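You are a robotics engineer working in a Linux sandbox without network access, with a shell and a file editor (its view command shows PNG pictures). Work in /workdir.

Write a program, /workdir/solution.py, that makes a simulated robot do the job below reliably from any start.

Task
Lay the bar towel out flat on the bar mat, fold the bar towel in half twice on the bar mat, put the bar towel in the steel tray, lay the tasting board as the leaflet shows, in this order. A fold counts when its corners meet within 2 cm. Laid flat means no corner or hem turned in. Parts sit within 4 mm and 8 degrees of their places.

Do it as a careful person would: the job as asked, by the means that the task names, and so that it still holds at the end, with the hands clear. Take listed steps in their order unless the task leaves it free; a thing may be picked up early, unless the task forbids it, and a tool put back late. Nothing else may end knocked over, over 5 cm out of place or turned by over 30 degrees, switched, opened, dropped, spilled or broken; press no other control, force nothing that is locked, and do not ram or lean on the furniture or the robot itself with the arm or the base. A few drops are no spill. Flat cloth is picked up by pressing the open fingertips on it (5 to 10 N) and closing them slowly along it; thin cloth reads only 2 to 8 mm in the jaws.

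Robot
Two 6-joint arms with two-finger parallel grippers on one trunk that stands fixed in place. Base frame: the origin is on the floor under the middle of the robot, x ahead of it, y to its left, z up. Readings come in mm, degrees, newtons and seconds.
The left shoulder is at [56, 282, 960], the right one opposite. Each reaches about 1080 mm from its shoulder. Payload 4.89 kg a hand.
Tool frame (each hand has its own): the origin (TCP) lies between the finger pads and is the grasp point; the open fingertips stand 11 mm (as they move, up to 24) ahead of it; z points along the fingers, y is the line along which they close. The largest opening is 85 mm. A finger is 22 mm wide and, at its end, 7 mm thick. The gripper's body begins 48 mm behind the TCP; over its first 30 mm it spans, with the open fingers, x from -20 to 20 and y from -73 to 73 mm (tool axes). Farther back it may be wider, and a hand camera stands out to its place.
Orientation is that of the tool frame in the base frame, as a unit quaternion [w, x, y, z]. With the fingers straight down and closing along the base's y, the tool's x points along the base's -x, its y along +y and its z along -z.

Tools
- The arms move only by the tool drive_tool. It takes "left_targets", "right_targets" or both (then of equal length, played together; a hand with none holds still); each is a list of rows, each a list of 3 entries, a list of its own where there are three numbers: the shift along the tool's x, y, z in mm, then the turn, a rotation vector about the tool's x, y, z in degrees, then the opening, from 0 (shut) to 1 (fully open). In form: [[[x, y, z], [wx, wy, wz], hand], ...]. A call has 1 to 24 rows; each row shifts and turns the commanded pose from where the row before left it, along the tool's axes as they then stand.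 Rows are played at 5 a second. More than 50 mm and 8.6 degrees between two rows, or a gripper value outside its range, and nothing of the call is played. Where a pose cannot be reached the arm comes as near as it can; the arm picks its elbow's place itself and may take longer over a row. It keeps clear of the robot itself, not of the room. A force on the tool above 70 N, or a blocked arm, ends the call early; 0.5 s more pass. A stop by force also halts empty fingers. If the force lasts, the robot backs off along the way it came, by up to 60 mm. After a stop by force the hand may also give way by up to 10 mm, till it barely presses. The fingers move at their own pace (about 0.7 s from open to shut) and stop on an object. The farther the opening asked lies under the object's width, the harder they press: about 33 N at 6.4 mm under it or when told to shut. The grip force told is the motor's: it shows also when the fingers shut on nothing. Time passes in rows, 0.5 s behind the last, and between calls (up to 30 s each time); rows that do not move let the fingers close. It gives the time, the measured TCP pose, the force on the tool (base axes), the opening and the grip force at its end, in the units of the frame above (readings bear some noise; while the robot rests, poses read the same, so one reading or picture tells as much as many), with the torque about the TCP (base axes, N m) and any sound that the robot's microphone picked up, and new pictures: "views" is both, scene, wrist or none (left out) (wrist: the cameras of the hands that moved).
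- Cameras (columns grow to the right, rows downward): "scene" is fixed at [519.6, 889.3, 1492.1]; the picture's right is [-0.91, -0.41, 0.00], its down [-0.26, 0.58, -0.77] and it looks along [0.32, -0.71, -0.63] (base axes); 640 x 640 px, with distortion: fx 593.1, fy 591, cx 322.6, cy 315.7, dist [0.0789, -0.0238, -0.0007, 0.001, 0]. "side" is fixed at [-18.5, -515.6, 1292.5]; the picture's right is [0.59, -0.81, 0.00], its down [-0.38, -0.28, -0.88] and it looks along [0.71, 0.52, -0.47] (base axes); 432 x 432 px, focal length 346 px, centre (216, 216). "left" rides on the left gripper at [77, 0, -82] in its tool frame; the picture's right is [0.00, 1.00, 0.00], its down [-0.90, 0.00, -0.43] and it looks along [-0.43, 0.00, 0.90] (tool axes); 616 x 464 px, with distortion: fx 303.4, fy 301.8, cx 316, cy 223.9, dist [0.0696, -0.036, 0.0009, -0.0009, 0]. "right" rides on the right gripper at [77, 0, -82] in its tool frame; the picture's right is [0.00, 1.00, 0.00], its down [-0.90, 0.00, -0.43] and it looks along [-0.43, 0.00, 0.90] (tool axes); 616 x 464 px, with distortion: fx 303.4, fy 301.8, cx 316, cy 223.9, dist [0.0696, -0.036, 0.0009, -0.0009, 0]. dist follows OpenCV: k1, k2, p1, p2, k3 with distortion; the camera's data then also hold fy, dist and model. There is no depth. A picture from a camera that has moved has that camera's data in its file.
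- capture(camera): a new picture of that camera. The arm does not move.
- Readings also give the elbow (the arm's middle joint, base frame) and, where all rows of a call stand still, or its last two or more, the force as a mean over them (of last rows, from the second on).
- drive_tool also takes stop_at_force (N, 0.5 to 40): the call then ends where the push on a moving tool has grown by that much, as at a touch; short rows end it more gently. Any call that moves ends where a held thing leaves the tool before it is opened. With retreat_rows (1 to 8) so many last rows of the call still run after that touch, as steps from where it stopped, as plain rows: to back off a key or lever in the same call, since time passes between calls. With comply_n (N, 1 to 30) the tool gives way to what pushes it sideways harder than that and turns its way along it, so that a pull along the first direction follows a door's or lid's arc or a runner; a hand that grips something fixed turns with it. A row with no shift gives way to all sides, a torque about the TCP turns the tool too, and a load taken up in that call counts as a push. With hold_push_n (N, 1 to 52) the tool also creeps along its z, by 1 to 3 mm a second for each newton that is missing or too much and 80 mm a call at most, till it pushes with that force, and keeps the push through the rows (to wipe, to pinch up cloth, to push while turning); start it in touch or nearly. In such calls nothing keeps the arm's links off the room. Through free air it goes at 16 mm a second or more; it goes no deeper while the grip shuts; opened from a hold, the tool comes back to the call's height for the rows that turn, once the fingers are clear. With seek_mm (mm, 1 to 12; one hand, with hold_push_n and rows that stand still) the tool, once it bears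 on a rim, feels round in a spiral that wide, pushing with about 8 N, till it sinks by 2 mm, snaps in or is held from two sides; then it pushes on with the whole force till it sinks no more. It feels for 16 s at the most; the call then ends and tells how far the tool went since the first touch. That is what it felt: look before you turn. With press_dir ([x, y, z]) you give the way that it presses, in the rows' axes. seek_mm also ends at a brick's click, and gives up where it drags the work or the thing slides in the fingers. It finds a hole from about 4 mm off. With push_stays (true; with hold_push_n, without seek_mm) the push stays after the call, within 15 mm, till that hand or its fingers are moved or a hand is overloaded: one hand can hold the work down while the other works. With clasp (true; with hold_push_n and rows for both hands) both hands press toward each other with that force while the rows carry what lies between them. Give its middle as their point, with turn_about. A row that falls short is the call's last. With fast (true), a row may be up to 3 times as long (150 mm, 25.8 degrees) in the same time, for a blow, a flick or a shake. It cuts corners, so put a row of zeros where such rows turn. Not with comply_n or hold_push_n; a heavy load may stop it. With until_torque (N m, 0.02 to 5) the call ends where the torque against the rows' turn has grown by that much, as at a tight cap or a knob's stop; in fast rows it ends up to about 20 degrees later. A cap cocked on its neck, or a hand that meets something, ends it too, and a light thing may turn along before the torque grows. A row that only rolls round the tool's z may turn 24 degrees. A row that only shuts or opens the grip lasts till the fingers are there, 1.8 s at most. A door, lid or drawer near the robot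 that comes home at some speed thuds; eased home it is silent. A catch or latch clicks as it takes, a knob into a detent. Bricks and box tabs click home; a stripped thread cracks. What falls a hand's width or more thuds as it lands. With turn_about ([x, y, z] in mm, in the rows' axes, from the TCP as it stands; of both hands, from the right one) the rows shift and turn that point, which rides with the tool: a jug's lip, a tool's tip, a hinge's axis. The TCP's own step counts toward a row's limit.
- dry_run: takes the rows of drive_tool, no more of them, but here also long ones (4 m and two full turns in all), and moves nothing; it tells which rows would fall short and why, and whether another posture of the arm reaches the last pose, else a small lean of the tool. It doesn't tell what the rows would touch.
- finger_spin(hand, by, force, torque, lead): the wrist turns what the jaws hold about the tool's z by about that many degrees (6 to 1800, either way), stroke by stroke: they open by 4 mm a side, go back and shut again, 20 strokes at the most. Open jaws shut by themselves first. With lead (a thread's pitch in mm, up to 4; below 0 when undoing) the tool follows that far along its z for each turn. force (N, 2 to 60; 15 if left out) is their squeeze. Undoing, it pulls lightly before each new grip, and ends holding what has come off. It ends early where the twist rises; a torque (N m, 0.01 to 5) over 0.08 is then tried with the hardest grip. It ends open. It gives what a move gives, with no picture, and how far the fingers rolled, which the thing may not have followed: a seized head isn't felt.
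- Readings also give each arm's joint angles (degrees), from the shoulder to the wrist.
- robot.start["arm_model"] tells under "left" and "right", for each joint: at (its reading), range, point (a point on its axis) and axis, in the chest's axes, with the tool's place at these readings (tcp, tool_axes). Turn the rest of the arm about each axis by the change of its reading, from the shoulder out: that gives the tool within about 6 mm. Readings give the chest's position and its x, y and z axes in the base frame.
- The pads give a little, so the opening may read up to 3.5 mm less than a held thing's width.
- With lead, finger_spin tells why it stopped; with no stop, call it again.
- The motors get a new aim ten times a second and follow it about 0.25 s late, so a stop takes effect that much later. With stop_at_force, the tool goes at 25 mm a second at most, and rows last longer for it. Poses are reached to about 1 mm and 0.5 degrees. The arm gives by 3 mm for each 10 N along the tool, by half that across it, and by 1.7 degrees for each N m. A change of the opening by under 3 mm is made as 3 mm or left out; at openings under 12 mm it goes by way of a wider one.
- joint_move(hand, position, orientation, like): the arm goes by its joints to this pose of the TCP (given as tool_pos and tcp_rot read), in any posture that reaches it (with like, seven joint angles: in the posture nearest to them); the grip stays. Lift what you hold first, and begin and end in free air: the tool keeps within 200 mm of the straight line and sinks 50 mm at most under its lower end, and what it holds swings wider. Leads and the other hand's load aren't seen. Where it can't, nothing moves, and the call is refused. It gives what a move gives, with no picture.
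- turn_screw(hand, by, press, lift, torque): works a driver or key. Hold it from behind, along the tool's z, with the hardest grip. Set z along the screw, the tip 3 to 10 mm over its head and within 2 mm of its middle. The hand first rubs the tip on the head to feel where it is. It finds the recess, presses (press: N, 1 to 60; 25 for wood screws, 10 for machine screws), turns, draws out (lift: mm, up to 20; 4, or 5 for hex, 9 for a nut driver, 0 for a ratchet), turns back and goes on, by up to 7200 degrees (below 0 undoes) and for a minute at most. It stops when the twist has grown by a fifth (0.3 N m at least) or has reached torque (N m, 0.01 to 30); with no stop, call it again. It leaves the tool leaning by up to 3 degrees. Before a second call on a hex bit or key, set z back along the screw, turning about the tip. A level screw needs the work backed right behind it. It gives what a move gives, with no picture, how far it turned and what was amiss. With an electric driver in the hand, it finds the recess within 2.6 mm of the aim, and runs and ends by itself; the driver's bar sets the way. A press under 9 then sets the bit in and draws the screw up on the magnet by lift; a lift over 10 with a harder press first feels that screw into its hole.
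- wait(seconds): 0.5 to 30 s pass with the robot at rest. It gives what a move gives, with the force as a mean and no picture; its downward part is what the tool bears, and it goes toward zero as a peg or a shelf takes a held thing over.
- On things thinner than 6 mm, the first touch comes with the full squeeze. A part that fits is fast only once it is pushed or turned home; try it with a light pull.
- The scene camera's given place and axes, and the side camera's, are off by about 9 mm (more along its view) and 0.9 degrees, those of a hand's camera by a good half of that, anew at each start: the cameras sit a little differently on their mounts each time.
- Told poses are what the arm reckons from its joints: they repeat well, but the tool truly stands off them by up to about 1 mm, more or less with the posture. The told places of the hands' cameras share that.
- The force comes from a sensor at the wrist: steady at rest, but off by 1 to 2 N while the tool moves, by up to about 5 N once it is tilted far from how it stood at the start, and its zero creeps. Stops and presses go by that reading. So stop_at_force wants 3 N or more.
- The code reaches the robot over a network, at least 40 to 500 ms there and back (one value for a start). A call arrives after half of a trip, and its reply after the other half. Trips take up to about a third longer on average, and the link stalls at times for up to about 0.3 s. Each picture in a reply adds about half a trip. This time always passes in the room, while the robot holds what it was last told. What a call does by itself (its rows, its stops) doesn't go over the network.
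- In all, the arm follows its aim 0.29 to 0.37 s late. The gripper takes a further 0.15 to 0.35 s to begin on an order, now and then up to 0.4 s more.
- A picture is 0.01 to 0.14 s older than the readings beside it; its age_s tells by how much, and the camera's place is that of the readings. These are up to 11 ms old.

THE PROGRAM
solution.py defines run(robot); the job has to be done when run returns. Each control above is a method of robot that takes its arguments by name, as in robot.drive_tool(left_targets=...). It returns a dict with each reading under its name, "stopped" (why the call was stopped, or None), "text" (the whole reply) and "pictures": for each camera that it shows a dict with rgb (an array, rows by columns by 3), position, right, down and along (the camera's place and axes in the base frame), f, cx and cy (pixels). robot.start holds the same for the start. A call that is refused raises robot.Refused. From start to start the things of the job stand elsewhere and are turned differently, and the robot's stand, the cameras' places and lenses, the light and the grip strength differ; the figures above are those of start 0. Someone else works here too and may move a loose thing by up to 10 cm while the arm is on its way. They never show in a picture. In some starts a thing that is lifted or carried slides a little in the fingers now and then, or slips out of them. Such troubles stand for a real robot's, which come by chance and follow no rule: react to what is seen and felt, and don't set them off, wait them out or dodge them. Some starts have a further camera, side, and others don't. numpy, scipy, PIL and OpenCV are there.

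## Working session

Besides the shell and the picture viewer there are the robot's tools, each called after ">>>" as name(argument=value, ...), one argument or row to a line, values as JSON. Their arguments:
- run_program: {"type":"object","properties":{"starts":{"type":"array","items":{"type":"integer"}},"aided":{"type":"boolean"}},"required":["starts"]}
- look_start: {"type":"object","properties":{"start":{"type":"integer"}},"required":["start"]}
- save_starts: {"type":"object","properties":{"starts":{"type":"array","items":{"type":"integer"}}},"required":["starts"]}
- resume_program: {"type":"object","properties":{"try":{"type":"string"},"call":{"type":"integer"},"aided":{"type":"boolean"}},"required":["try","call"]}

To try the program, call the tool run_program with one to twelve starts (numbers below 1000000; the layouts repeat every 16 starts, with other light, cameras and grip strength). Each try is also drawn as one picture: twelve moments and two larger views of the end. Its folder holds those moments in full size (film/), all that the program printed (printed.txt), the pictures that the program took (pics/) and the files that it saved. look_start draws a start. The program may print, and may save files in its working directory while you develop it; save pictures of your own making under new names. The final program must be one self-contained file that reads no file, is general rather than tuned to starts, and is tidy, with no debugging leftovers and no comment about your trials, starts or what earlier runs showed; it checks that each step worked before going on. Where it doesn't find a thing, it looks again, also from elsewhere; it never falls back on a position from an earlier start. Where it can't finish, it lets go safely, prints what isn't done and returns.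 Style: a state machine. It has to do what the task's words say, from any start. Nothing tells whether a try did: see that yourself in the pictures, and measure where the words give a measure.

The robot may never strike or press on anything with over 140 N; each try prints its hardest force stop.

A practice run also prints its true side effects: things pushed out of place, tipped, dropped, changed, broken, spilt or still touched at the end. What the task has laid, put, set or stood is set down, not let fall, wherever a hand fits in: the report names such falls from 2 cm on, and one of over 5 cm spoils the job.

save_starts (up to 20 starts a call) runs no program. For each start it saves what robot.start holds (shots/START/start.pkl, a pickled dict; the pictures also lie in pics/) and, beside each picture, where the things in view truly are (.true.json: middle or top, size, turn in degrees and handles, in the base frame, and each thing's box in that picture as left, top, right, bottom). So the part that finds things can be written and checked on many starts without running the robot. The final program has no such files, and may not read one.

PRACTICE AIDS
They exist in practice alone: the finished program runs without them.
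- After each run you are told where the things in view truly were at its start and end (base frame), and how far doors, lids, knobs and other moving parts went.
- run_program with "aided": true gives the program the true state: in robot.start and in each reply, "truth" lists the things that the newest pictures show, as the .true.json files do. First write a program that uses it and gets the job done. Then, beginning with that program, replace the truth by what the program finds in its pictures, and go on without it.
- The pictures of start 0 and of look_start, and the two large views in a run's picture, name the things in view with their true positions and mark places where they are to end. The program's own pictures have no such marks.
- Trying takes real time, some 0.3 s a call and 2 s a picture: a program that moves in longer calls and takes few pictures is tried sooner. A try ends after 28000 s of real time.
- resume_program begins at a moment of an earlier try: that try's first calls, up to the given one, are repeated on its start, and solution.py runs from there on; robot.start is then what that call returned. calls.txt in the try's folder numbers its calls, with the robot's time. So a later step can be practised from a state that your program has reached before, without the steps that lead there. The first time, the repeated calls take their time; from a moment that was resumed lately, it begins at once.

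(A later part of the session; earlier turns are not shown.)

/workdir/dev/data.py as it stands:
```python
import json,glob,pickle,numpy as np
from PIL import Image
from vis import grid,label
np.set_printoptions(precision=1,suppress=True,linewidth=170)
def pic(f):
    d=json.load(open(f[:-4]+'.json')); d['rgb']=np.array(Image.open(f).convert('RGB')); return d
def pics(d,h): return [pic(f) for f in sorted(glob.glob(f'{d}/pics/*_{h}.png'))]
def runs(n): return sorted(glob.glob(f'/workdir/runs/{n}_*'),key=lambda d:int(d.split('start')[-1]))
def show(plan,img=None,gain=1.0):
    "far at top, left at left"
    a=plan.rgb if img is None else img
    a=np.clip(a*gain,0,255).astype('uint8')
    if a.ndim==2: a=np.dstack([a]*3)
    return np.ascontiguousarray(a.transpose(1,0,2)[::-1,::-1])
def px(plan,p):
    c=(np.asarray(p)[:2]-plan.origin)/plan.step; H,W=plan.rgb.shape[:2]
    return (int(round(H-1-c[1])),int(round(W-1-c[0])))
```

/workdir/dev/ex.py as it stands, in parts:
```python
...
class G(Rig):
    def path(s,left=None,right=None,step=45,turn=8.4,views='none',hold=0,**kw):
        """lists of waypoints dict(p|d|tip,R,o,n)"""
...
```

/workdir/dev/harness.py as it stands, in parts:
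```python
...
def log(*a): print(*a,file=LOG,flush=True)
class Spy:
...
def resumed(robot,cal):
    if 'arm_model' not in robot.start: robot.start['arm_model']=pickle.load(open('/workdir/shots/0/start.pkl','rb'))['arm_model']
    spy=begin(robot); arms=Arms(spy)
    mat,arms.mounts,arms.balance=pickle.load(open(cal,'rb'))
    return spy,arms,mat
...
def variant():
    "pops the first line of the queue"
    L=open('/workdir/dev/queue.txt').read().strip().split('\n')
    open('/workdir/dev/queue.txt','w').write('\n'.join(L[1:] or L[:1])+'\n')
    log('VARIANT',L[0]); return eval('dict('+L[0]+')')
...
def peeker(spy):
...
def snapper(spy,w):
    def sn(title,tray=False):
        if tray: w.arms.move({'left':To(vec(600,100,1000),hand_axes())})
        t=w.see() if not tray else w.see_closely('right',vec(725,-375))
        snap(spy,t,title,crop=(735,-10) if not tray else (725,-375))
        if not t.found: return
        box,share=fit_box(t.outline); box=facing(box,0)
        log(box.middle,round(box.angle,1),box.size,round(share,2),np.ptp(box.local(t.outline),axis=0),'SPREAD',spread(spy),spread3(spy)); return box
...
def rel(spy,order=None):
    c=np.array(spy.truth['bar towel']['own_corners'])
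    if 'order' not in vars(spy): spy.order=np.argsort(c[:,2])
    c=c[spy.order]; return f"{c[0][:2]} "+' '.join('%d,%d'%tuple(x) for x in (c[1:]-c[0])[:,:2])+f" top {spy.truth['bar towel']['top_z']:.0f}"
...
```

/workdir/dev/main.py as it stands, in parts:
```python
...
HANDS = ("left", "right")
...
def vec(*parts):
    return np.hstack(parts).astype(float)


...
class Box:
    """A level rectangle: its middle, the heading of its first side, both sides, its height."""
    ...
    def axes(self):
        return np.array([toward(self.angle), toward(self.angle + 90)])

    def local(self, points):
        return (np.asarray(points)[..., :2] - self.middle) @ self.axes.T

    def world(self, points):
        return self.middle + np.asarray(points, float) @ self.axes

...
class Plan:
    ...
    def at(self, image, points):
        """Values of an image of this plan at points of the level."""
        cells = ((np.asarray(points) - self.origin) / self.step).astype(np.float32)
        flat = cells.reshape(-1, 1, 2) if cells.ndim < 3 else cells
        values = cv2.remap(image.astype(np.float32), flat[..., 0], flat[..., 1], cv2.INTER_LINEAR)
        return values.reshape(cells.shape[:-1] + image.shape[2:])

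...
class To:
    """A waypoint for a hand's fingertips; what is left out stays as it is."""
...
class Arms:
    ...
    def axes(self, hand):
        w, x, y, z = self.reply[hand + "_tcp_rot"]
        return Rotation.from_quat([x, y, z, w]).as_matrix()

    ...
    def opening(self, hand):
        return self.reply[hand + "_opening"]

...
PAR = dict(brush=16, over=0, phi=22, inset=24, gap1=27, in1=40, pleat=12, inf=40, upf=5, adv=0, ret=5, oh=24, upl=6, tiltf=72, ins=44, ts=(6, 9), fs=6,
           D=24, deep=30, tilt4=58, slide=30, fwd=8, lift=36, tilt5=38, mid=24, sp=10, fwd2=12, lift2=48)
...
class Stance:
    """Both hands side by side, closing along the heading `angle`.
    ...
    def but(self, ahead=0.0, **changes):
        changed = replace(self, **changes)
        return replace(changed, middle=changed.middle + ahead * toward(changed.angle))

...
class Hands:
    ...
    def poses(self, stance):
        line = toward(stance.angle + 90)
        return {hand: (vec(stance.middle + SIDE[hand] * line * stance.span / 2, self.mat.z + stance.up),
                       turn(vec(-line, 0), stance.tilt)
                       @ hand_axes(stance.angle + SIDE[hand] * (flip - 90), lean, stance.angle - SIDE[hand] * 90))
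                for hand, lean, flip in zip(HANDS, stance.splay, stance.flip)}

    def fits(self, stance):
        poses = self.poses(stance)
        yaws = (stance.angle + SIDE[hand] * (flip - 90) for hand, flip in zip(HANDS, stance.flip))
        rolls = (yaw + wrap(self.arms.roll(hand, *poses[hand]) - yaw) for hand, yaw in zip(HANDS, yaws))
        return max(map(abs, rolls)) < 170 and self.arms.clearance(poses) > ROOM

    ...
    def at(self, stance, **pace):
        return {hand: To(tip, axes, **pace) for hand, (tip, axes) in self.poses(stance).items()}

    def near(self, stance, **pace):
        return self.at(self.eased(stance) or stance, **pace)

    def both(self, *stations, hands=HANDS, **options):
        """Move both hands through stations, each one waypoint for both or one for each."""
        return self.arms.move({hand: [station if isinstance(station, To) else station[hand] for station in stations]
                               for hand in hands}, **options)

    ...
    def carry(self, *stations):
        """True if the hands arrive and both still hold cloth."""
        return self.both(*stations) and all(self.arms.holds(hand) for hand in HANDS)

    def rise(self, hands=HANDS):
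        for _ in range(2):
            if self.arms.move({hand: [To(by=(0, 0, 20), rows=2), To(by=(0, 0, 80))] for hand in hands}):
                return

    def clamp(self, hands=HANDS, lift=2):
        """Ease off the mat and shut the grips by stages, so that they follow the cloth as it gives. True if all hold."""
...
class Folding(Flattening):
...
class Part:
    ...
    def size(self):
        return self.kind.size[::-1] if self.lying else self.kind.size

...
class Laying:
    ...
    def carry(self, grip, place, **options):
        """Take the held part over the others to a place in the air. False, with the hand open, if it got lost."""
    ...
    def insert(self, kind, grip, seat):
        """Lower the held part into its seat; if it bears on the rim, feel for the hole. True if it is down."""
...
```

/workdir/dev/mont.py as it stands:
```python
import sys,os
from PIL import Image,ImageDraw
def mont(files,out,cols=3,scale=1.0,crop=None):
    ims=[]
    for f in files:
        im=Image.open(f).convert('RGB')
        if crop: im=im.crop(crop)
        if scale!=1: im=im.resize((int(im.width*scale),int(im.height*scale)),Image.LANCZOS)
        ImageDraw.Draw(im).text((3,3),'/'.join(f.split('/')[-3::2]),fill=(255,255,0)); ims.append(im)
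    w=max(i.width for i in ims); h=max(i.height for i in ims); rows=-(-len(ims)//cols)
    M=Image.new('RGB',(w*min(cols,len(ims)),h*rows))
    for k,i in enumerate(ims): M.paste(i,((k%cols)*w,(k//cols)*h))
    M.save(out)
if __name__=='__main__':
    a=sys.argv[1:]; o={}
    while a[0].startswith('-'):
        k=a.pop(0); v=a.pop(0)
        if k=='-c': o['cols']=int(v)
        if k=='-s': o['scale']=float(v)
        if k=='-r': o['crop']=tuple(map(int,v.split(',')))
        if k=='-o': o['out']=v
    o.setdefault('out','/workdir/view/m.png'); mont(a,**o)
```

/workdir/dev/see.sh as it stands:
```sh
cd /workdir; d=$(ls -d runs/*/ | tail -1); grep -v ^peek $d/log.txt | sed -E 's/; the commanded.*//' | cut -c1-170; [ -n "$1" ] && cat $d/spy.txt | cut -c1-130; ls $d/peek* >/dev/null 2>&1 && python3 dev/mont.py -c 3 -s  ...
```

```bash
cd /workdir; for n in 036 037 038 039 040 041; do d=runs/${n}_start88; echo "=== $n"; sed -n '8,40p' $d/solution.py | cut -c1-200; grep -v '^peek' $d/log.txt | cut -c1-120 | head -12; done
```

```text
=== 036
    box=sn('fold2')
    for k in range(2):
        st=Stance(box.world((-box.size[0]/2+38,0)),box.angle,box.size[1]-50,up=14,splay=(4,4))
        w.stroke(st,st.but(-50),force=(3,8)[k])
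        box=sn('dragged')
== 0 fold2 t293 #1 real215 (822 62 746) (825 62 753) (821 60 760) (820 62 745) open 0.27 top 760
[762. -21.] -0.1 [131. 168.] 1.0 [134. 171.] SPREAD 5 15
== 1 dragged t305 #5 real239 (822 61 746) (824 61 754) (816 61 760) (820 62 745) open 0.26 top 763
[761. -21.] -0.6 [130. 168.] 1.0 [134. 170.] SPREAD 8 16
== 2 dragged t316 #9 real274 (794 63 747) (783 62 755) (771 62 760) (794 65 745) open 0.27 top 762
[730. -20.] 0.4 [132. 167.] 1.0 [134. 169.] SPREAD 23 28
=== 037
    box=sn('fold2')
    for k in range(3):
        st=Stance(box.world((-box.size[0]/2+38,0)),box.angle,box.size[1]-50,up=6,splay=(4,4))
        f=(20,10,5)[k]
        w.both(w.at(st.but(up=60),gap=0),To(),w.at(st,step=15))
        w.both(To(rows=8),hold_push_n=f)
        if k==0: peek()
        w.both(To(),To(by=(-35,0,0),step=6),To(),hold_push_n=f)
        w.rise()
        box=sn(f'dragged {f}')
== 0 fold2 t293 #1 real8 (822 62 746) (825 62 753) (821 60 760) (820 62 745) open 0.27 top 760
[762. -21.] -0.1 [131. 168.] 1.0 [134. 170.] SPREAD 5 15
== 1 dragged 20 t309 #9 real60 (816 59 747) (814 54 754) (787 62 759) (820 60 745) open 0.28 top 767
[748. -21.] -2.3 [140. 167.] 0.89 [143. 171.] SPREAD 33 36
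== 2 dragged 10 t322 #14 real103 (796 63 748) (785 55 757) (755 64 758) (813 59 745) open 0.29 top 778
[739. -20.] 0.3 [145. 165.] 0.79 [152. 167.] SPREAD 58 60
== 3 dragged 5 t336 #19 real144 (786 63 748) (755 55 753) (721 67 758) (811 53 745) open 0.31 top 776
[727. -19.] -2.0 [157. 166.] 0.72 [170. 170.] SPREAD 91 92
=== 038
    PAR.update(D=32)
    box=sn('fold2')
    log(w.stow(box,Box(vec(725,-375),0,vec(184,234),744))); sn('tray',True)
== 0 fold2 t293 #1 real8 (822 62 746) (825 62 753) (821 60 760) (820 62 745) open 0.27 top 760
[762. -21.] -0.1 [131. 168.] 1.0 [134. 170.] SPREAD 5 15
303s #4 grip 22.9 20.1 o 12.0 14.0
305s #5 grip 22.4 20.0 o 12.0 14.0
307s #6 grip 21.8 19.7 o 12.0 14.0
   !! 13 left hand out of reach, approached as far as the arm can: row 11 (row 11: joint 3 at its end (1 is at the shoul
False
== 1 tray t331 #23 real154 (798 -280 747) (799 -283 749) (727 -203 745) (724 -221 745) open 0.25 top 792
[ 694. -284.] 6.5 [107. 148.] 0.51 [161. 174.] SPREAD 108 108
=== 039
    PAR.update(D=52)
    box=sn('fold2')
    log(w.stow(box,Box(vec(725,-375),0,vec(184,234),744))); sn('tray',True)
== 0 fold2 t293 #1 real9 (822 62 746) (825 62 753) (821 60 760) (820 62 745) open 0.27 top 760
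[762. -21.] -0.1 [131. 168.] 1.0 [134. 170.] SPREAD 5 15
303s #4 grip 27.3 27.3 o 14.3 11.5
305s #5 grip 27.1 27.2 o 14.3 11.5
307s #6 grip 27.2 26.8 o 14.0 11.2
True
== 1 tray t333 #23 real180 (803 -295 745) (806 -303 754) (793 -297 759) (816 -310 745) open 0.26 top 770
[ 746. -375.] -6.8 [126. 168.] 0.86 [132. 171.] SPREAD 26 30
=== 040
    PAR.update(D=28,deep=30,tilt4=58,slide=50,fwd=5,lift=55,tilt5=35)
    box=sn('fold2')
    log(w.stow(box,Box(vec(725,-375),0,vec(184,234),744))); sn('tray',True)
== 0 fold2 t293 #1 real8 (822 62 746) (825 62 753) (821 60 760) (820 62 745) open 0.27 top 760
[762. -21.] -0.1 [131. 168.] 1.0 [134. 170.] SPREAD 5 15
303s #4 grip 16.6 o 40.3 6.4
305s #5 grip 15.7 o 40.3 5.9
307s #6 grip 27.7 o 40.3 4.8
317s #14 grip 27.7 o 3.6 3.1
   !! 23 right hand out of reach, approached as far as the arm can: row 1 (row 1: the arm can't take that pose from this
False
== 1 tray t342 #30 real188 (887 -392 741) (887 -377 749) (873 -306 741) (821 -287 764) open 0.29 top 794
[ 798. -361.] -12.0 [135. 185.] 0.5 [164. 199.] SPREAD 124 126
=== 041
    PAR.update(D=28,deep=30,tilt4=58,slide=35,fwd=10,lift=48,tilt5=35)
    box=sn('fold2')
    log(w.stow(box,Box(vec(725,-375),0,vec(184,234),744))); sn('tray',True)
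== 0 fold2 t293 #1 real8 (822 62 746) (825 62 753) (821 60 760) (820 62 745) open 0.27 top 760
[762. -21.] -0.1 [131. 168.] 1.0 [134. 170.] SPREAD 5 15
303s #4 grip 19.3 o 82.0 5.9
312s #12 grip 18.8 o 5.6 5.3
True
== 1 tray t338 #28 real187 (762 -282 747) (766 -296 755) (756 -296 763) (755 -279 745) open 0.27 top 763
[ 712. -375.] 6.6 [130. 171.] 0.82 [137. 179.] SPREAD 20 25
```

```bash
cd /workdir; cat > solution.py <<'E'
import sys
sys.path.insert(0,'/workdir/dev')
from harness import *
def run(robot):
    spy,arms,mat=resumed(robot,'/workdir/runs/045_start124/cal.pkl')
    w=Folding(arms,mat); w.table_edge=-210.
    V=variant()
    pk=peeker(spy); sn=snapper(spy,w)
    def peek(t=None): pk(); log('  ',spy.n,rel(spy),arms.opening('left'),arms.opening('right'))
    main.snapshot=peek
    box=sn('fold2'); log(rel(spy)); tray=Box(vec(725,-375),0,vec(184,234),744)
    D=V['D']; gap=D+V['out']; shut=V['shut']
    edge=Stance(box.world((box.size[0]/2,0)),box.angle,box.size[1]-V['ins'],splay=(4,4))
    start=edge.but(-D+gap/2,tilt=-V['ts'][0]); end=start.but(-(gap-shut)/2,tilt=-V['ts'][1])
    log(w.fits(start),w.fits(start.but(up=60)),w.fits(end))
    w.both(w.at(start.but(up=60),gap=gap),To(),w.at(start.but(up=9),step=25))
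    w.both(To(rows=5),hold_push_n=V['f']); peek()
    w.both({h:To(axes=w.poses(end)[h][1],gap=shut,by=vec(end.middle-start.middle,0),rows=8) for h in HANDS},To(rows=2),hold_push_n=V['f']); peek()
    log(w.clamp()); peek()
    held=end.but(up=6)
    floor,hang=0,box.size[0]-D
    w.carry(w.near(held.but(-15,up=40,tilt=0),step=10)); peek()
    end = Stance(tray.world((box.size[0] / 2 - hang + 6, 0)), tray.angle, held.span - 1, floor + 9, (10, 5), PAR['tilt5'])
    rim = end.but(tray.size[0] / 2 - tray.local(end.middle)[0], splay=(22, 4), tilt=50)
    laid = w.carry(w.near(held.but(-70, up=hang + 50, tilt=20, span=end.span), step=15),
                          w.near(rim.but(45, up=floor + hang + 50), step=30), To(rows=2),
                          w.near(rim.but(40, up=floor + hang + 20), step=15),
                          w.near(rim.but(-5, up=floor + hang - 16), step=12),
                          w.near(end.but(28, up=floor + 28), step=15), w.near(end, step=10))
    peek()
    w.both(To(gap=26, rows=3), To(rows=3), To(by=vec(-tray.axes[0] * 25, 25), step=8))
    w.rise()
    log(laid); sn('tray',True); log(rel(spy))
E
cat > dev/queue.txt <<'E'
D=28,out=10,shut=16,ins=44,ts=(7,10),f=7
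E
```

```text
(no output)
```

>>> resume_program(
  try="045_start124",
  call=81,
  aided=true,
)

```text
start 124: the program ran to its end; ended at 307 s after 25 calls; force stops 0; side effects: none; picture: runs/050_start124/film.png
truly, at the start (base frame, mm): bar towel middle [945.0, -341.0, 761.0], its own corners [[885.0, -362.0, 741.0], [950.0, -431.0, 759.0], [985.0, -422.0, 744.0], [872.0, -274.0, 741.0]], 20% lying open; bar mat top [800.0, -10.0, 744.0], turned -90.0 degrees; towel tray top [725.0, -375.0, 744.0], turned -90.0 degrees; yellow taster glass middle [892.0, 340.0, 776.0], turned -98.0 degrees; yellow name block middle [812.0, 401.0, 756.0], turned -74.0 degrees; red taster glass middle [899.0, 512.0, 776.0], turned -95.0 degrees; red name block middle [799.0, 268.0, 756.0], turned -97.0 degrees; black taster glass middle [901.0, 228.0, 776.0], turned -100.0 degrees; black name block middle [821.0, 512.0, 756.0], turned -83.0 degrees; blue taster glass middle [916.0, 428.0, 776.0], turned -101.0 degrees; blue name block middle [801.0, 337.0, 756.0], turned -89.0 degrees; steel tray middle [725.0, -375.0, 751.0], turned -90.0 degrees; tasting board middle [705.0, 370.0, 755.0], turned -90.0 degrees
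truly, at the end (base frame, mm): bar towel middle [746.0, -376.0, 753.0], its own corners [[676.0, -293.0, 747.0], [801.0, -384.0, 765.0], [833.0, -377.0, 763.0], [661.0, -295.0, 748.0]], 28% lying open; bar mat top [800.0, -10.0, 744.0], turned -90.0 degrees; towel tray top [720.0, -374.0, 744.0], turned -89.0 degrees; yellow taster glass middle [892.0, 340.0, 776.0], turned -98.0 degrees; yellow name block middle [812.0, 401.0, 756.0], turned -74.0 degrees; red taster glass middle [899.0, 512.0, 776.0], turned -95.0 degrees; red name block middle [799.0, 268.0, 756.0], turned -97.0 degrees; black taster glass middle [901.0, 228.0, 776.0], turned -100.0 degrees; black name block middle [821.0, 512.0, 756.0], turned -83.0 degrees; blue taster glass middle [916.0, 428.0, 776.0], turned -101.0 degrees; blue name block middle [801.0, 337.0, 756.0], turned -89.0 degrees; steel tray middle [720.0, -374.0, 751.0], turned -89.0 degrees; tasting board middle [705.0, 370.0, 755.0], turned -90.0 degrees
```

```bash
cd /workdir; bash dev/see.sh
```

```text
VARIANT D=28,out=10,shut=16,ins=44,ts=(7,10),f=7
== 0 fold2 t263 #1 real5 (827 63 747) (821 61 747) (823 63 745) (825 61 753) open 0.27 top 765
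[764. -18.] -1.6 [128. 167.] 1.0 [131. 169.] SPREAD 6 8
[823.  63.] 4,0 -2,-2 2,-2 top 765
True True True
   5 [823.  63.] 4,0 -2,-3 2,-2 top 765 38.4 38.0
   8 [819.  63.] -2,-1 -4,-6 -3,-2 top 764 16.7 16.0
276s #9 grip 21.7 15.0 o 4.9 6.5
278s #10 grip 22.1 21.5 o 4.9 4.9
True
   12 [818.  62.] -7,0 -6,-5 -4,-4 top 772 4.9 4.9
   15 [824.  60.] -29,3 -6,-6 -29,0 top 797 2.7 3.0
   19 [ 837. -379.] -144,88 -32,-5 -154,84 top 786 2.7 2.7
True
== 1 tray t307 #25 real143 (676 -293 747) (801 -384 765) (833 -377 763) (661 -295 748) open 0.28 top 786
[ 739. -372.] 1.7 [142. 163.] 0.75 [183. 167.] SPREAD 191 191
[ 833. -377.] -157,84 -32,-7 -172,82 top 786
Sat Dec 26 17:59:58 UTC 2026
```

View /workdir/view/m.png

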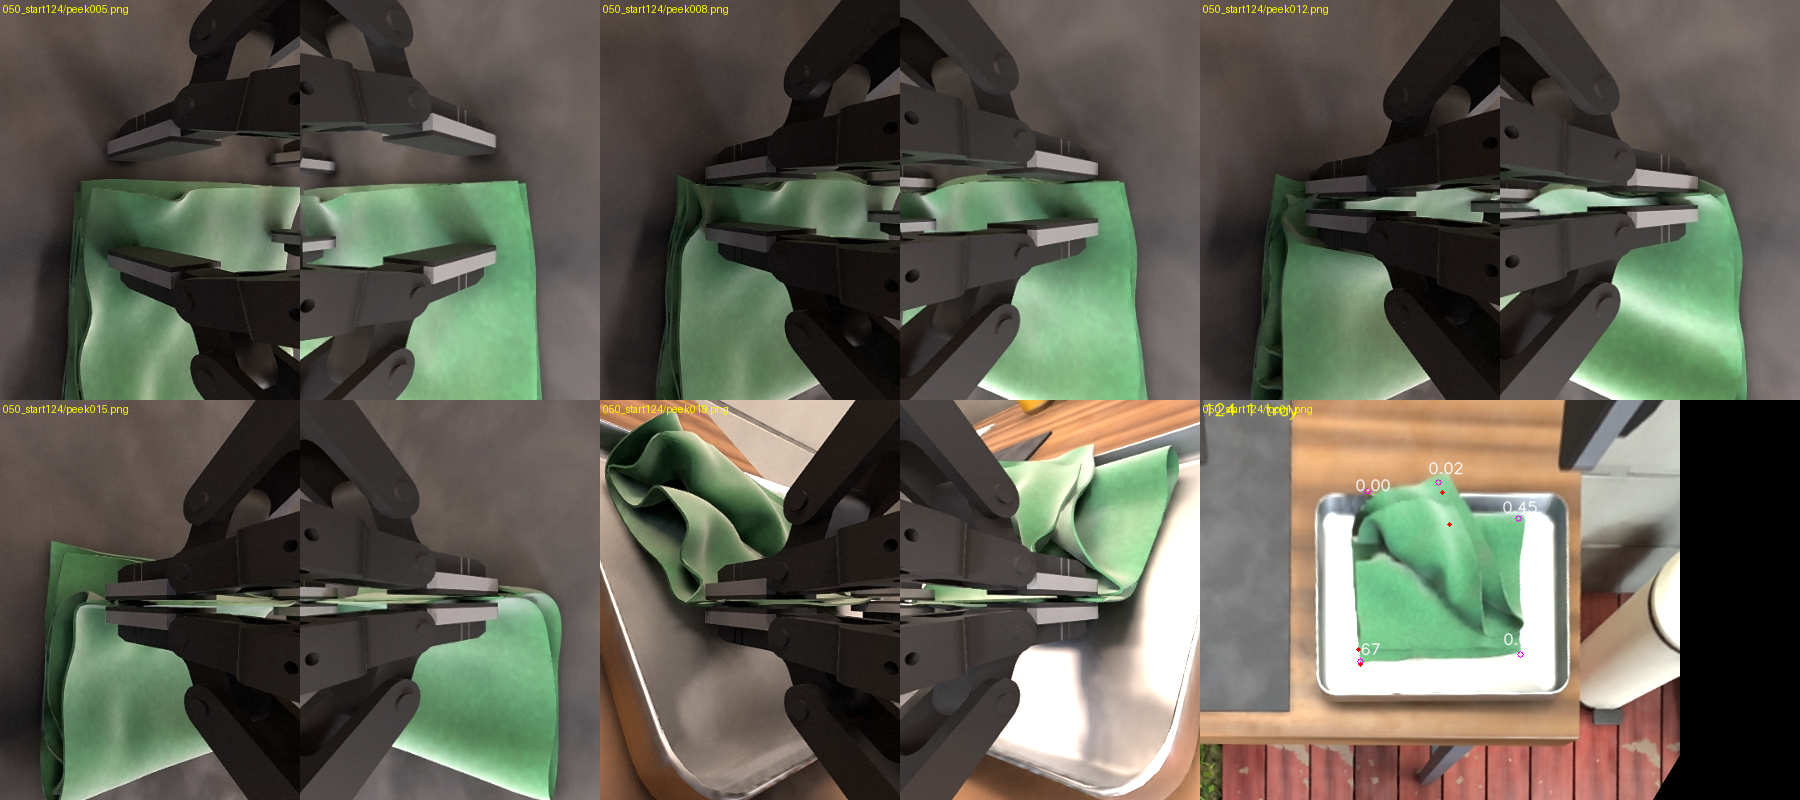

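```bash
cd /workdir; cat > dev/queue.txt <<'E'
D=50,out=8,shut=14,ins=44,ts=(6,10),f=8
E
sed -i 's/rows=8) for h in HANDS}/rows=12) for h in HANDS}/' solution.py
```

```text
(no output)
```

>>> resume_program(
  try="045_start124",
  call=81,
  aided=true,
)

```text
start 124: the program ran to its end; ended at 311 s after 27 calls; force stops 0; side effects: none; picture: runs/051_start124/film.png
truly, at the start (base frame, mm): bar towel middle [945.0, -341.0, 761.0], its own corners [[885.0, -362.0, 741.0], [950.0, -431.0, 759.0], [985.0, -422.0, 744.0], [872.0, -274.0, 741.0]], 20% lying open; bar mat top [800.0, -10.0, 744.0], turned -90.0 degrees; towel tray top [725.0, -375.0, 744.0], turned -90.0 degrees; yellow taster glass middle [892.0, 340.0, 776.0], turned -98.0 degrees; yellow name block middle [812.0, 401.0, 756.0], turned -74.0 degrees; red taster glass middle [899.0, 512.0, 776.0], turned -95.0 degrees; red name block middle [799.0, 268.0, 756.0], turned -97.0 degrees; black taster glass middle [901.0, 228.0, 776.0], turned -100.0 degrees; black name block middle [821.0, 512.0, 756.0], turned -83.0 degrees; blue taster glass middle [916.0, 428.0, 776.0], turned -101.0 degrees; blue name block middle [801.0, 337.0, 756.0], turned -89.0 degrees; steel tray middle [725.0, -375.0, 751.0], turned -90.0 degrees; tasting board middle [705.0, 370.0, 755.0], turned -90.0 degrees
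truly, at the end (base frame, mm): bar towel middle [740.0, -370.0, 751.0], its own corners [[687.0, -296.0, 768.0], [699.0, -294.0, 766.0], [715.0, -294.0, 765.0], [683.0, -299.0, 767.0]], 25% lying open; bar mat top [800.0, -10.0, 744.0], turned -90.0 degrees; towel tray top [725.0, -375.0, 744.0], turned -90.0 degrees; yellow taster glass middle [892.0, 340.0, 776.0], turned -98.0 degrees; yellow name block middle [812.0, 401.0, 756.0], turned -74.0 degrees; red taster glass middle [899.0, 512.0, 776.0], turned -95.0 degrees; red name block middle [799.0, 268.0, 756.0], turned -97.0 degrees; black taster glass middle [901.0, 228.0, 776.0], turned -100.0 degrees; black name block middle [821.0, 512.0, 756.0], turned -83.0 degrees; blue taster glass middle [916.0, 428.0, 776.0], turned -101.0 degrees; blue name block middle [801.0, 337.0, 756.0], turned -89.0 degrees; steel tray middle [725.0, -375.0, 751.0], turned -90.0 degrees; tasting board middle [705.0, 370.0, 755.0], turned -90.0 degrees
```

```bash
cd /workdir; bash dev/see.sh
```

```text
VARIANT D=50,out=8,shut=14,ins=44,ts=(6,10),f=8
== 0 fold2 t263 #1 real7 (827 63 747) (821 61 747) (823 63 745) (825 61 753) open 0.27 top 765
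[763. -18.] -1.6 [128. 167.] 1.0 [130. 169.] SPREAD 6 8
[823.  63.] 4,0 -2,-2 2,-2 top 765
True True True
   5 [823.  63.] 4,0 -2,-2 2,-2 top 765 58.9 57.8
   8 [790.  63.] 1,1 0,-3 1,-5 top 774 13.7 14.1
277s #9 grip 21.3 21.9 o 9.1 9.1
279s #10 grip 21.7 22.0 o 9.1 9.1
281s #11 grip 21.3 21.8 o 8.7 9.1
True
   14 [786.  63.] 1,1 0,-3 2,-5 top 780 8.7 9.1
   17 [774.  64.] 1,2 1,-2 1,-4 top 811 8.0 8.7
   21 [ 726. -293.] -8,1 -4,-2 -10,-4 top 773 7.2 7.6
True
== 1 tray t311 #27 real169 (687 -296 768) (699 -294 766) (715 -294 765) (683 -299 767) open 0.25 top 769
[ 746. -373.] 1.7 [131. 166.] 0.84 [135. 169.] SPREAD 32 32
[ 715. -294.] -28,-2 -16,0 -32,-5 top 769
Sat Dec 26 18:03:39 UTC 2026
```

View /workdir/view/m.png

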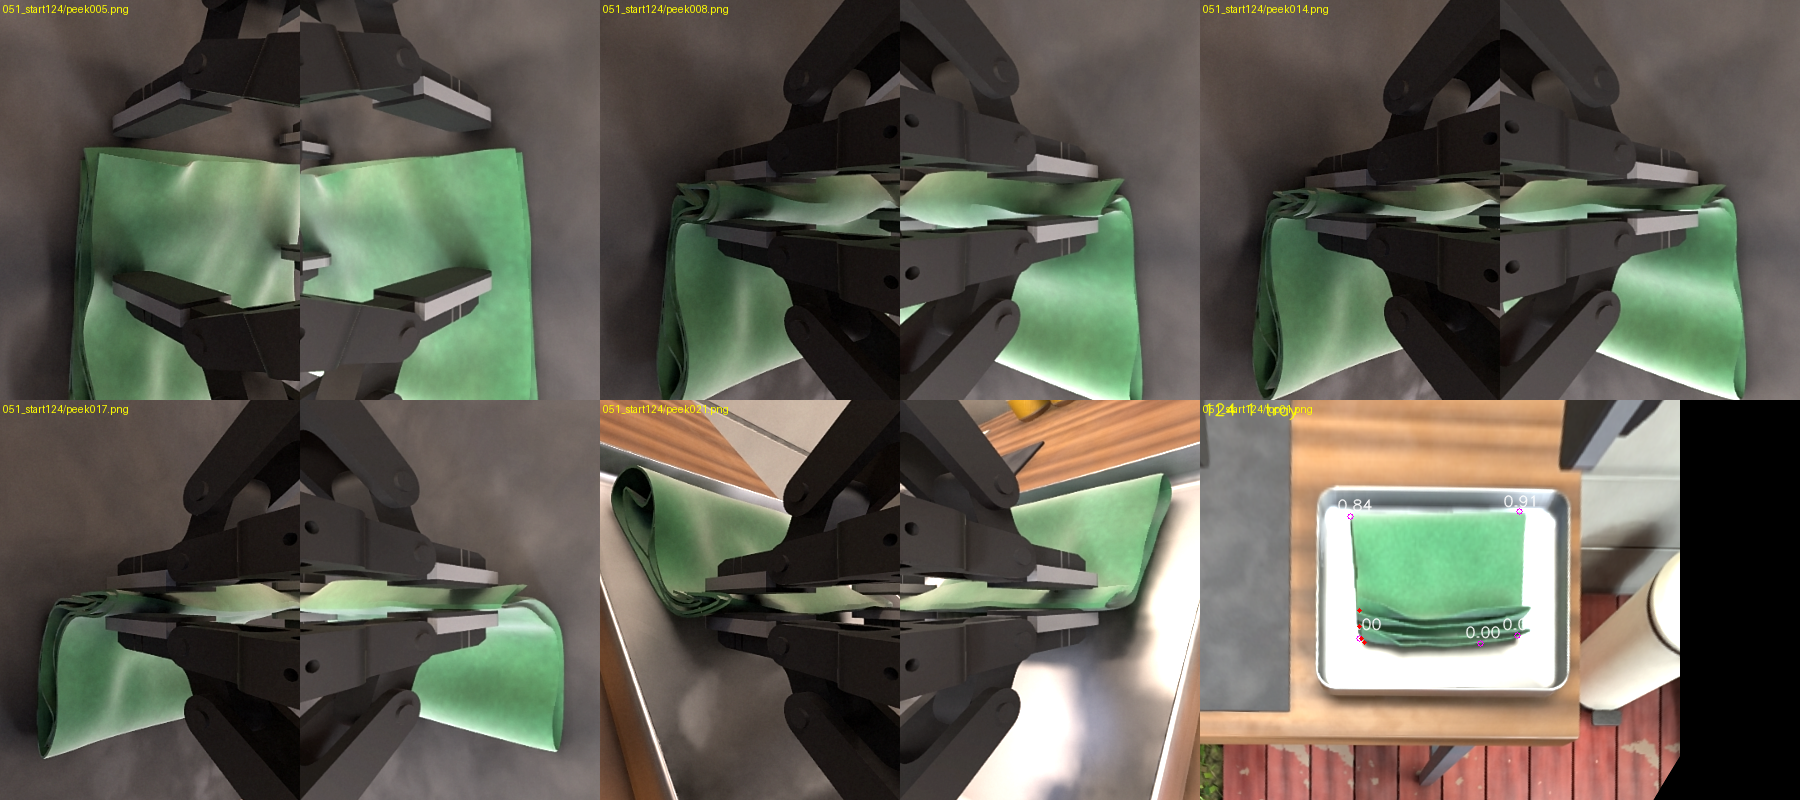

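```bash
cd /workdir; python3 - <<'E'
s=open('solution.py').read()
s=s.replace("""    w.rise()
""","""    w.both(w.near(end.but(-15,up=50),gap=0),w.near(end.but(V['b0'],up=50),step=20),w.near(end.but(V['b0'],up=V['bh']),step=12)); peek()
    w.both(w.near(end.but(V['b1'],up=V['bh']),step=8),To()); peek()
    w.rise()
""")
s=s.replace("w.both(To(rows=5),hold_push_n=V['f']); peek()","w.both(To(rows=5),hold_push_n=V['f'])").replace("log(w.clamp()); peek()","log(w.clamp())").replace("step=10)); peek()\n    end","step=10))\n    end")
open('solution.py','w').write(s)
E
cat > dev/queue.txt <<'E'
D=48,out=8,shut=14,ins=44,ts=(6,10),f=8,b0=25,b1=-42,bh=12
E
```

```text
(no output)
```

>>> resume_program(
  try="045_start124",
  call=81,
  aided=true,
)

```text
start 124: the program ran to its end; ended at 320 s after 27 calls; force stops 0; side effects: none; picture: runs/052_start124/film.png
truly, at the start (base frame, mm): bar towel middle [945.0, -341.0, 761.0], its own corners [[885.0, -362.0, 741.0], [950.0, -431.0, 759.0], [985.0, -422.0, 744.0], [872.0, -274.0, 741.0]], 20% lying open; bar mat top [800.0, -10.0, 744.0], turned -90.0 degrees; towel tray top [725.0, -375.0, 744.0], turned -90.0 degrees; yellow taster glass middle [892.0, 340.0, 776.0], turned -98.0 degrees; yellow name block middle [812.0, 401.0, 756.0], turned -74.0 degrees; red taster glass middle [899.0, 512.0, 776.0], turned -95.0 degrees; red name block middle [799.0, 268.0, 756.0], turned -97.0 degrees; black taster glass middle [901.0, 228.0, 776.0], turned -100.0 degrees; black name block middle [821.0, 512.0, 756.0], turned -83.0 degrees; blue taster glass middle [916.0, 428.0, 776.0], turned -101.0 degrees; blue name block middle [801.0, 337.0, 756.0], turned -89.0 degrees; steel tray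 middle [725.0, -375.0, 751.0], turned -90.0 degrees; tasting board middle [705.0, 370.0, 755.0], turned -90.0 degrees
truly, at the end (base frame, mm): bar towel middle [725.0, -369.0, 750.0], its own corners [[653.0, -302.0, 762.0], [665.0, -300.0, 759.0], [671.0, -298.0, 766.0], [650.0, -304.0, 760.0]], 26% lying open; bar mat top [800.0, -10.0, 744.0], turned -90.0 degrees; towel tray top [723.0, -375.0, 744.0], turned -90.0 degrees; yellow taster glass middle [892.0, 340.0, 776.0], turned -98.0 degrees; yellow name block middle [812.0, 401.0, 756.0], turned -74.0 degrees; red taster glass middle [899.0, 512.0, 776.0], turned -95.0 degrees; red name block middle [799.0, 268.0, 756.0], turned -97.0 degrees; black taster glass middle [901.0, 228.0, 776.0], turned -100.0 degrees; black name block middle [821.0, 512.0, 756.0], turned -83.0 degrees; blue taster glass middle [916.0, 428.0, 776.0], turned -101.0 degrees; blue name block middle [801.0, 337.0, 756.0], turned -89.0 degrees; steel tray middle [723.0, -375.0, 751.0], turned -90.0 degrees; tasting board middle [705.0, 370.0, 755.0], turned -90.0 degrees
```

```bash
cd /workdir; bash dev/see.sh
```

```text
VARIANT D=48,out=8,shut=14,ins=44,ts=(6,10),f=8,b0=25,b1=-42,bh=12
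== 0 fold2 t263 #1 real6 (827 63 747) (821 61 747) (823 63 745) (825 61 753) open 0.27 top 765
[764. -18.] -1.6 [128. 167.] 1.0 [131. 169.] SPREAD 6 8
[823.  63.] 4,0 -2,-2 2,-2 top 765
True True True
   6 [792.  64.] 1,-2 0,-3 2,-5 top 775 14.8 13.7
282s #7 grip 22.1 14.0 o 8.7 9.9
284s #8 grip 22.3 21.1 o 8.4 9.1
286s #9 grip 22.2 20.8 o 8.4 9.1
True
   15 [ 723. -291.] -8,0 -4,-2 -11,-3 top 773 7.2 7.6
   19 [ 710. -292.] -34,-2 -17,-2 -37,-4 top 768 0.0 0.0
   22 [ 660. -299.] -12,-4 1,-1 -13,-5 top 767 0.0 0.0
True
== 1 tray t320 #27 real186 (653 -302 762) (665 -300 759) (671 -298 766) (650 -304 760) open 0.26 top 768
[ 729. -371.] 8.6 [133. 166.] 0.89 [136. 168.] SPREAD 22 23
[ 671. -298.] -18,-4 -6,-2 -21,-6 top 768
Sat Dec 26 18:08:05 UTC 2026
```

View /workdir/view/m.png

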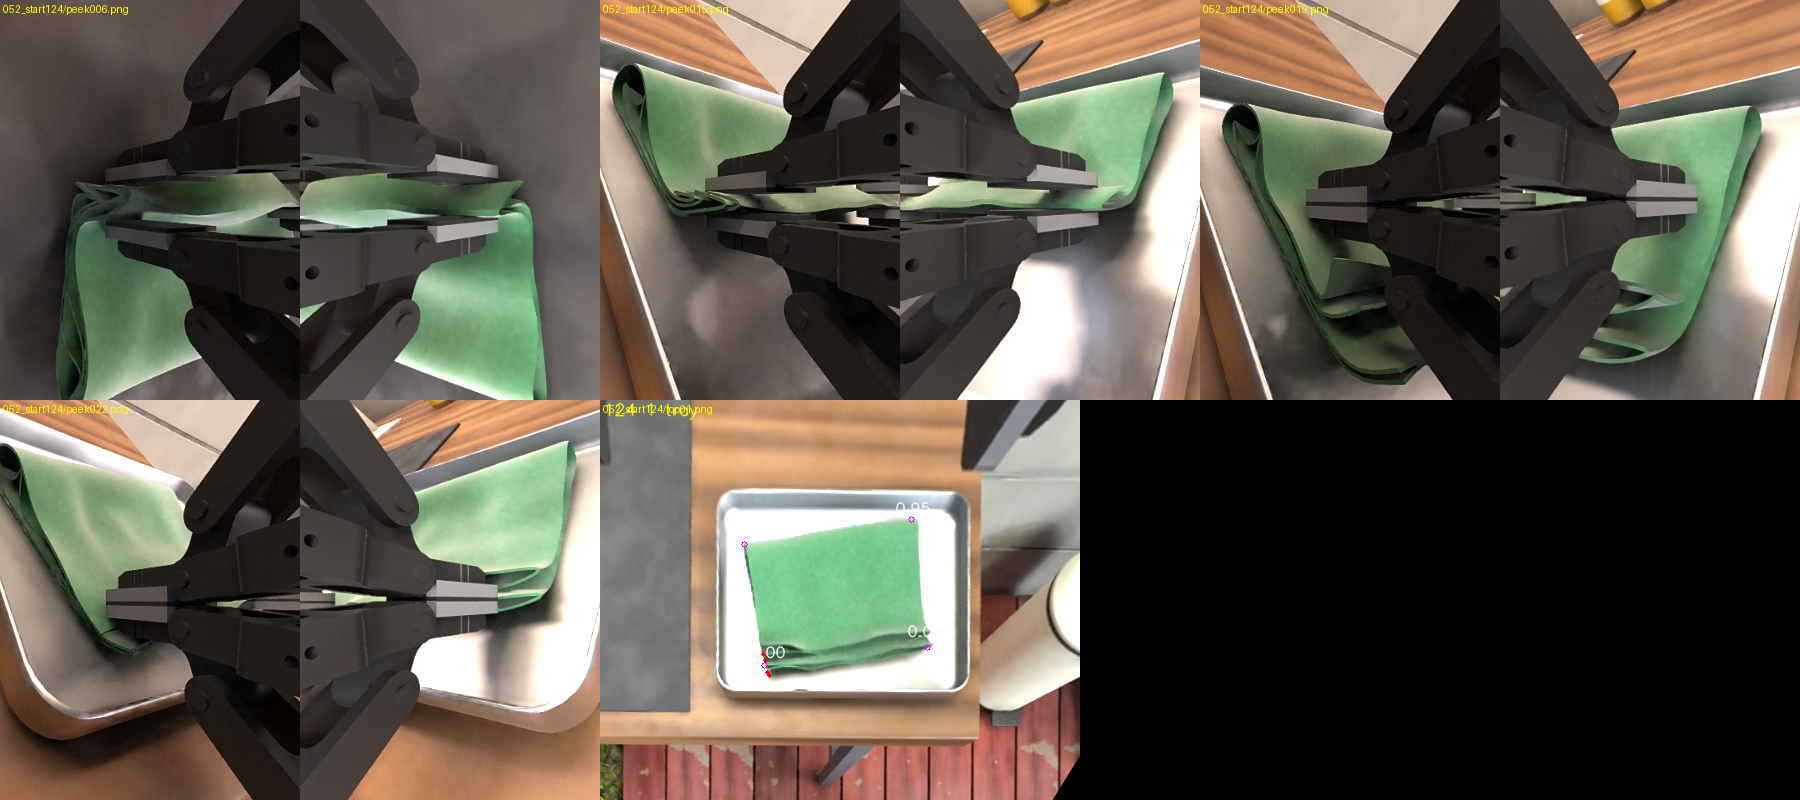

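```bash
cd /workdir; cat > solution.py <<'E'
import sys
sys.path.insert(0,'/workdir/dev')
from harness import *
def run(robot):
    spy,arms,mat=resumed(robot,'/workdir/runs/045_start124/cal.pkl')
    w=Folding(arms,mat); w.table_edge=-210.
    V=variant()
    pk=peeker(spy); sn=snapper(spy,w)
    def peek(t=None): pk(); log('  ',spy.n,rel(spy),arms.opening('left'),arms.opening('right'))
    main.snapshot=peek
    box=sn('fold2'); log(rel(spy)); tray=Box(vec(725,-375),0,vec(184,234),744)
    D=V['D']; gap=D+V['out']; shut=V['shut']
    edge=Stance(box.world((-box.size[0]/2,0)),box.angle,box.size[1]-V['ins'],splay=(4,4))
    start=edge.but(D-gap/2,tilt=V['ts'][0]); end=start.but((gap-shut)/2,tilt=V['ts'][1])
    log(w.fits(start),w.fits(start.but(up=60)),w.fits(end))
    w.both(w.at(start.but(up=60),gap=gap),To(),w.at(start.but(up=9),step=25))
    w.both(To(rows=5),hold_push_n=V['f'])
    w.both({h:To(axes=w.poses(end)[h][1],gap=shut,by=vec(end.middle-start.middle,0),rows=12) for h in HANDS},To(rows=2),hold_push_n=V['f']); peek()
    log(w.clamp())
    held=end.but(up=6)
    floor,hang=0,box.size[0]-D+6
    w.carry(w.near(held.but(15,up=40,tilt=20),step=10)); peek()
    end = Stance(tray.world((box.size[0] / 2 - hang + 6, 0)), tray.angle, held.span - 1, floor + 9, (10, 5), PAR['tilt5'])
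    rim = end.but(tray.size[0] / 2 - tray.local(end.middle)[0], splay=(22, 4), tilt=50)
    laid = w.carry(w.near(held.but(55, up=hang + 50, tilt=30, span=end.span), step=15),
                          w.near(rim.but(45, up=floor + hang + 50), step=30), To(rows=2),
                          w.near(rim.but(40, up=floor + hang + 20), step=15),
                          w.near(rim.but(-5, up=floor + hang - 16), step=12),
                          w.near(end.but(28, up=floor + 28), step=15), w.near(end, step=10))
    peek()
    w.both(To(gap=30, rows=3), To(rows=3), To(by=vec(-tray.axes[0] * 25, 25), step=8)); peek()
    w.rise()
    log(laid); sn('tray',True); log(rel(spy))
E
cat > dev/queue.txt <<'E'
D=48,out=8,shut=16,ins=44,ts=(6,10),f=8
E
```

```text
(no output)
```

>>> resume_program(
  try="045_start124",
  call=81,
  aided=true,
)

```text
start 124: the program ran to its end; ended at 311 s after 25 calls; force stops 0; side effects: none; picture: runs/053_start124/film.png
truly, at the start (base frame, mm): bar towel middle [945.0, -341.0, 761.0], its own corners [[885.0, -362.0, 741.0], [950.0, -431.0, 759.0], [985.0, -422.0, 744.0], [872.0, -274.0, 741.0]], 20% lying open; bar mat top [800.0, -10.0, 744.0], turned -90.0 degrees; towel tray top [725.0, -375.0, 744.0], turned -90.0 degrees; yellow taster glass middle [892.0, 340.0, 776.0], turned -98.0 degrees; yellow name block middle [812.0, 401.0, 756.0], turned -74.0 degrees; red taster glass middle [899.0, 512.0, 776.0], turned -95.0 degrees; red name block middle [799.0, 268.0, 756.0], turned -97.0 degrees; black taster glass middle [901.0, 228.0, 776.0], turned -100.0 degrees; black name block middle [821.0, 512.0, 756.0], turned -83.0 degrees; blue taster glass middle [916.0, 428.0, 776.0], turned -101.0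 degrees; blue name block middle [801.0, 337.0, 756.0], turned -89.0 degrees; steel tray middle [725.0, -375.0, 751.0], turned -90.0 degrees; tasting board middle [705.0, 370.0, 755.0], turned -90.0 degrees
truly, at the end (base frame, mm): bar towel middle [742.0, -375.0, 750.0], its own corners [[800.0, -296.0, 748.0], [802.0, -304.0, 748.0], [815.0, -303.0, 758.0], [792.0, -295.0, 751.0]], 27% lying open; bar mat top [800.0, -10.0, 744.0], turned -90.0 degrees; towel tray top [724.0, -375.0, 744.0], turned -90.0 degrees; yellow taster glass middle [892.0, 340.0, 776.0], turned -98.0 degrees; yellow name block middle [812.0, 401.0, 756.0], turned -74.0 degrees; red taster glass middle [899.0, 512.0, 776.0], turned -95.0 degrees; red name block middle [799.0, 268.0, 756.0], turned -97.0 degrees; black taster glass middle [901.0, 228.0, 776.0], turned -100.0 degrees; black name block middle [821.0, 512.0, 756.0], turned -83.0 degrees; blue taster glass middle [916.0, 428.0, 776.0], turned -101.0 degrees; blue name block middle [801.0, 337.0, 756.0], turned -89.0 degrees; steel tray middle [724.0, -375.0, 751.0], turned -90.0 degrees; tasting board middle [705.0, 370.0, 755.0], turned -90.0 degrees
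```

```bash
cd /workdir; bash dev/see.sh
```

```text
VARIANT D=48,out=8,shut=16,ins=44,ts=(6,10),f=8
== 0 fold2 t263 #1 real6 (827 63 747) (821 61 747) (823 63 745) (825 61 753) open 0.27 top 765
[763. -18.] -1.6 [128. 167.] 1.0 [130. 169.] SPREAD 6 8
[823.  63.] 4,0 -2,-2 2,-2 top 765
True True True
   6 [823.  63.] 4,2 -1,-2 0,0 top 775 15.6 15.6
276s #7 grip 17.2 14.2 o 12.9 5.7
278s #8 grip 16.3 21.6 o 12.5 4.9
280s #9 grip 15.2 21.8 o 12.2 4.9
True
   13 [824.  63.] 4,-2 1,-5 4,-4 top 811 11.8 4.9
   17 [ 816. -304.] -15,8 -13,0 -24,9 top 780 8.4 4.9
   20 [ 815. -303.] -15,7 -13,-1 -23,8 top 765 29.6 29.6
True
== 1 tray t311 #25 real134 (800 -296 748) (802 -304 748) (815 -303 758) (792 -295 751) open 0.27 top 765
[ 755. -377.] -2.3 [133. 167.] 0.72 [140. 170.] SPREAD 24 25
[ 815. -303.] -15,7 -13,-1 -23,8 top 765
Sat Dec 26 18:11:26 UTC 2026
```

View /workdir/view/m.png

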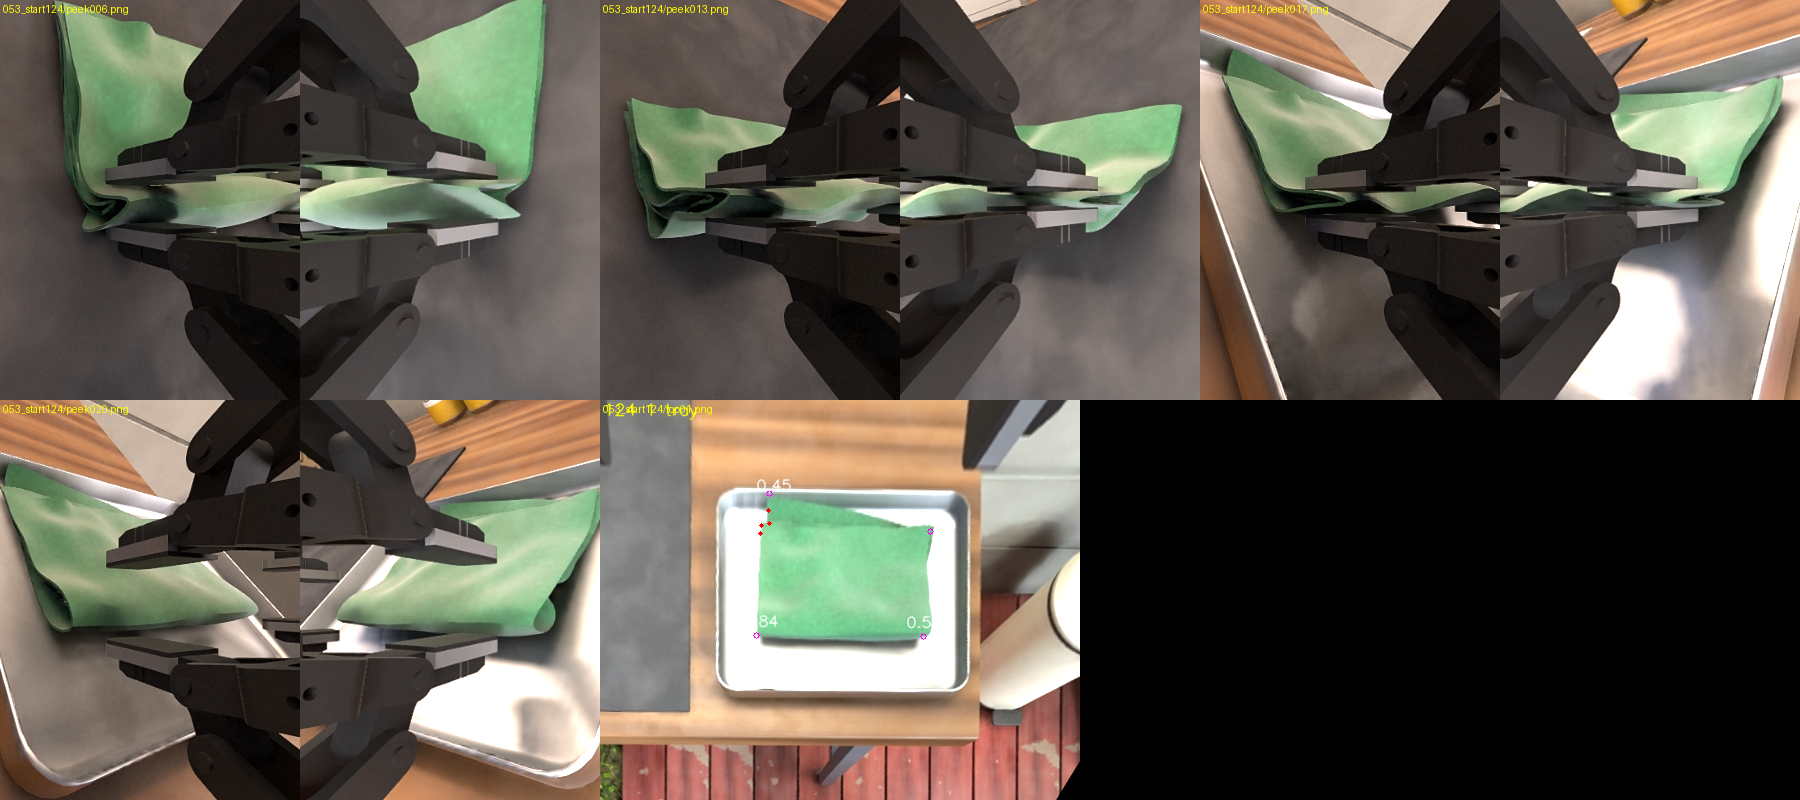

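```bash
cd /workdir; cp runs/049_start124/solution.py solution.py; sed -i 's/span=30,splay=(0,14))/span=V["span"],splay=(0,14))/' solution.py
cat > dev/queue.txt <<'E'
rise=[(6,0,8),(8,0,7)],clamp=(4,0,14),span=20
E
```

```text
(no output)
```

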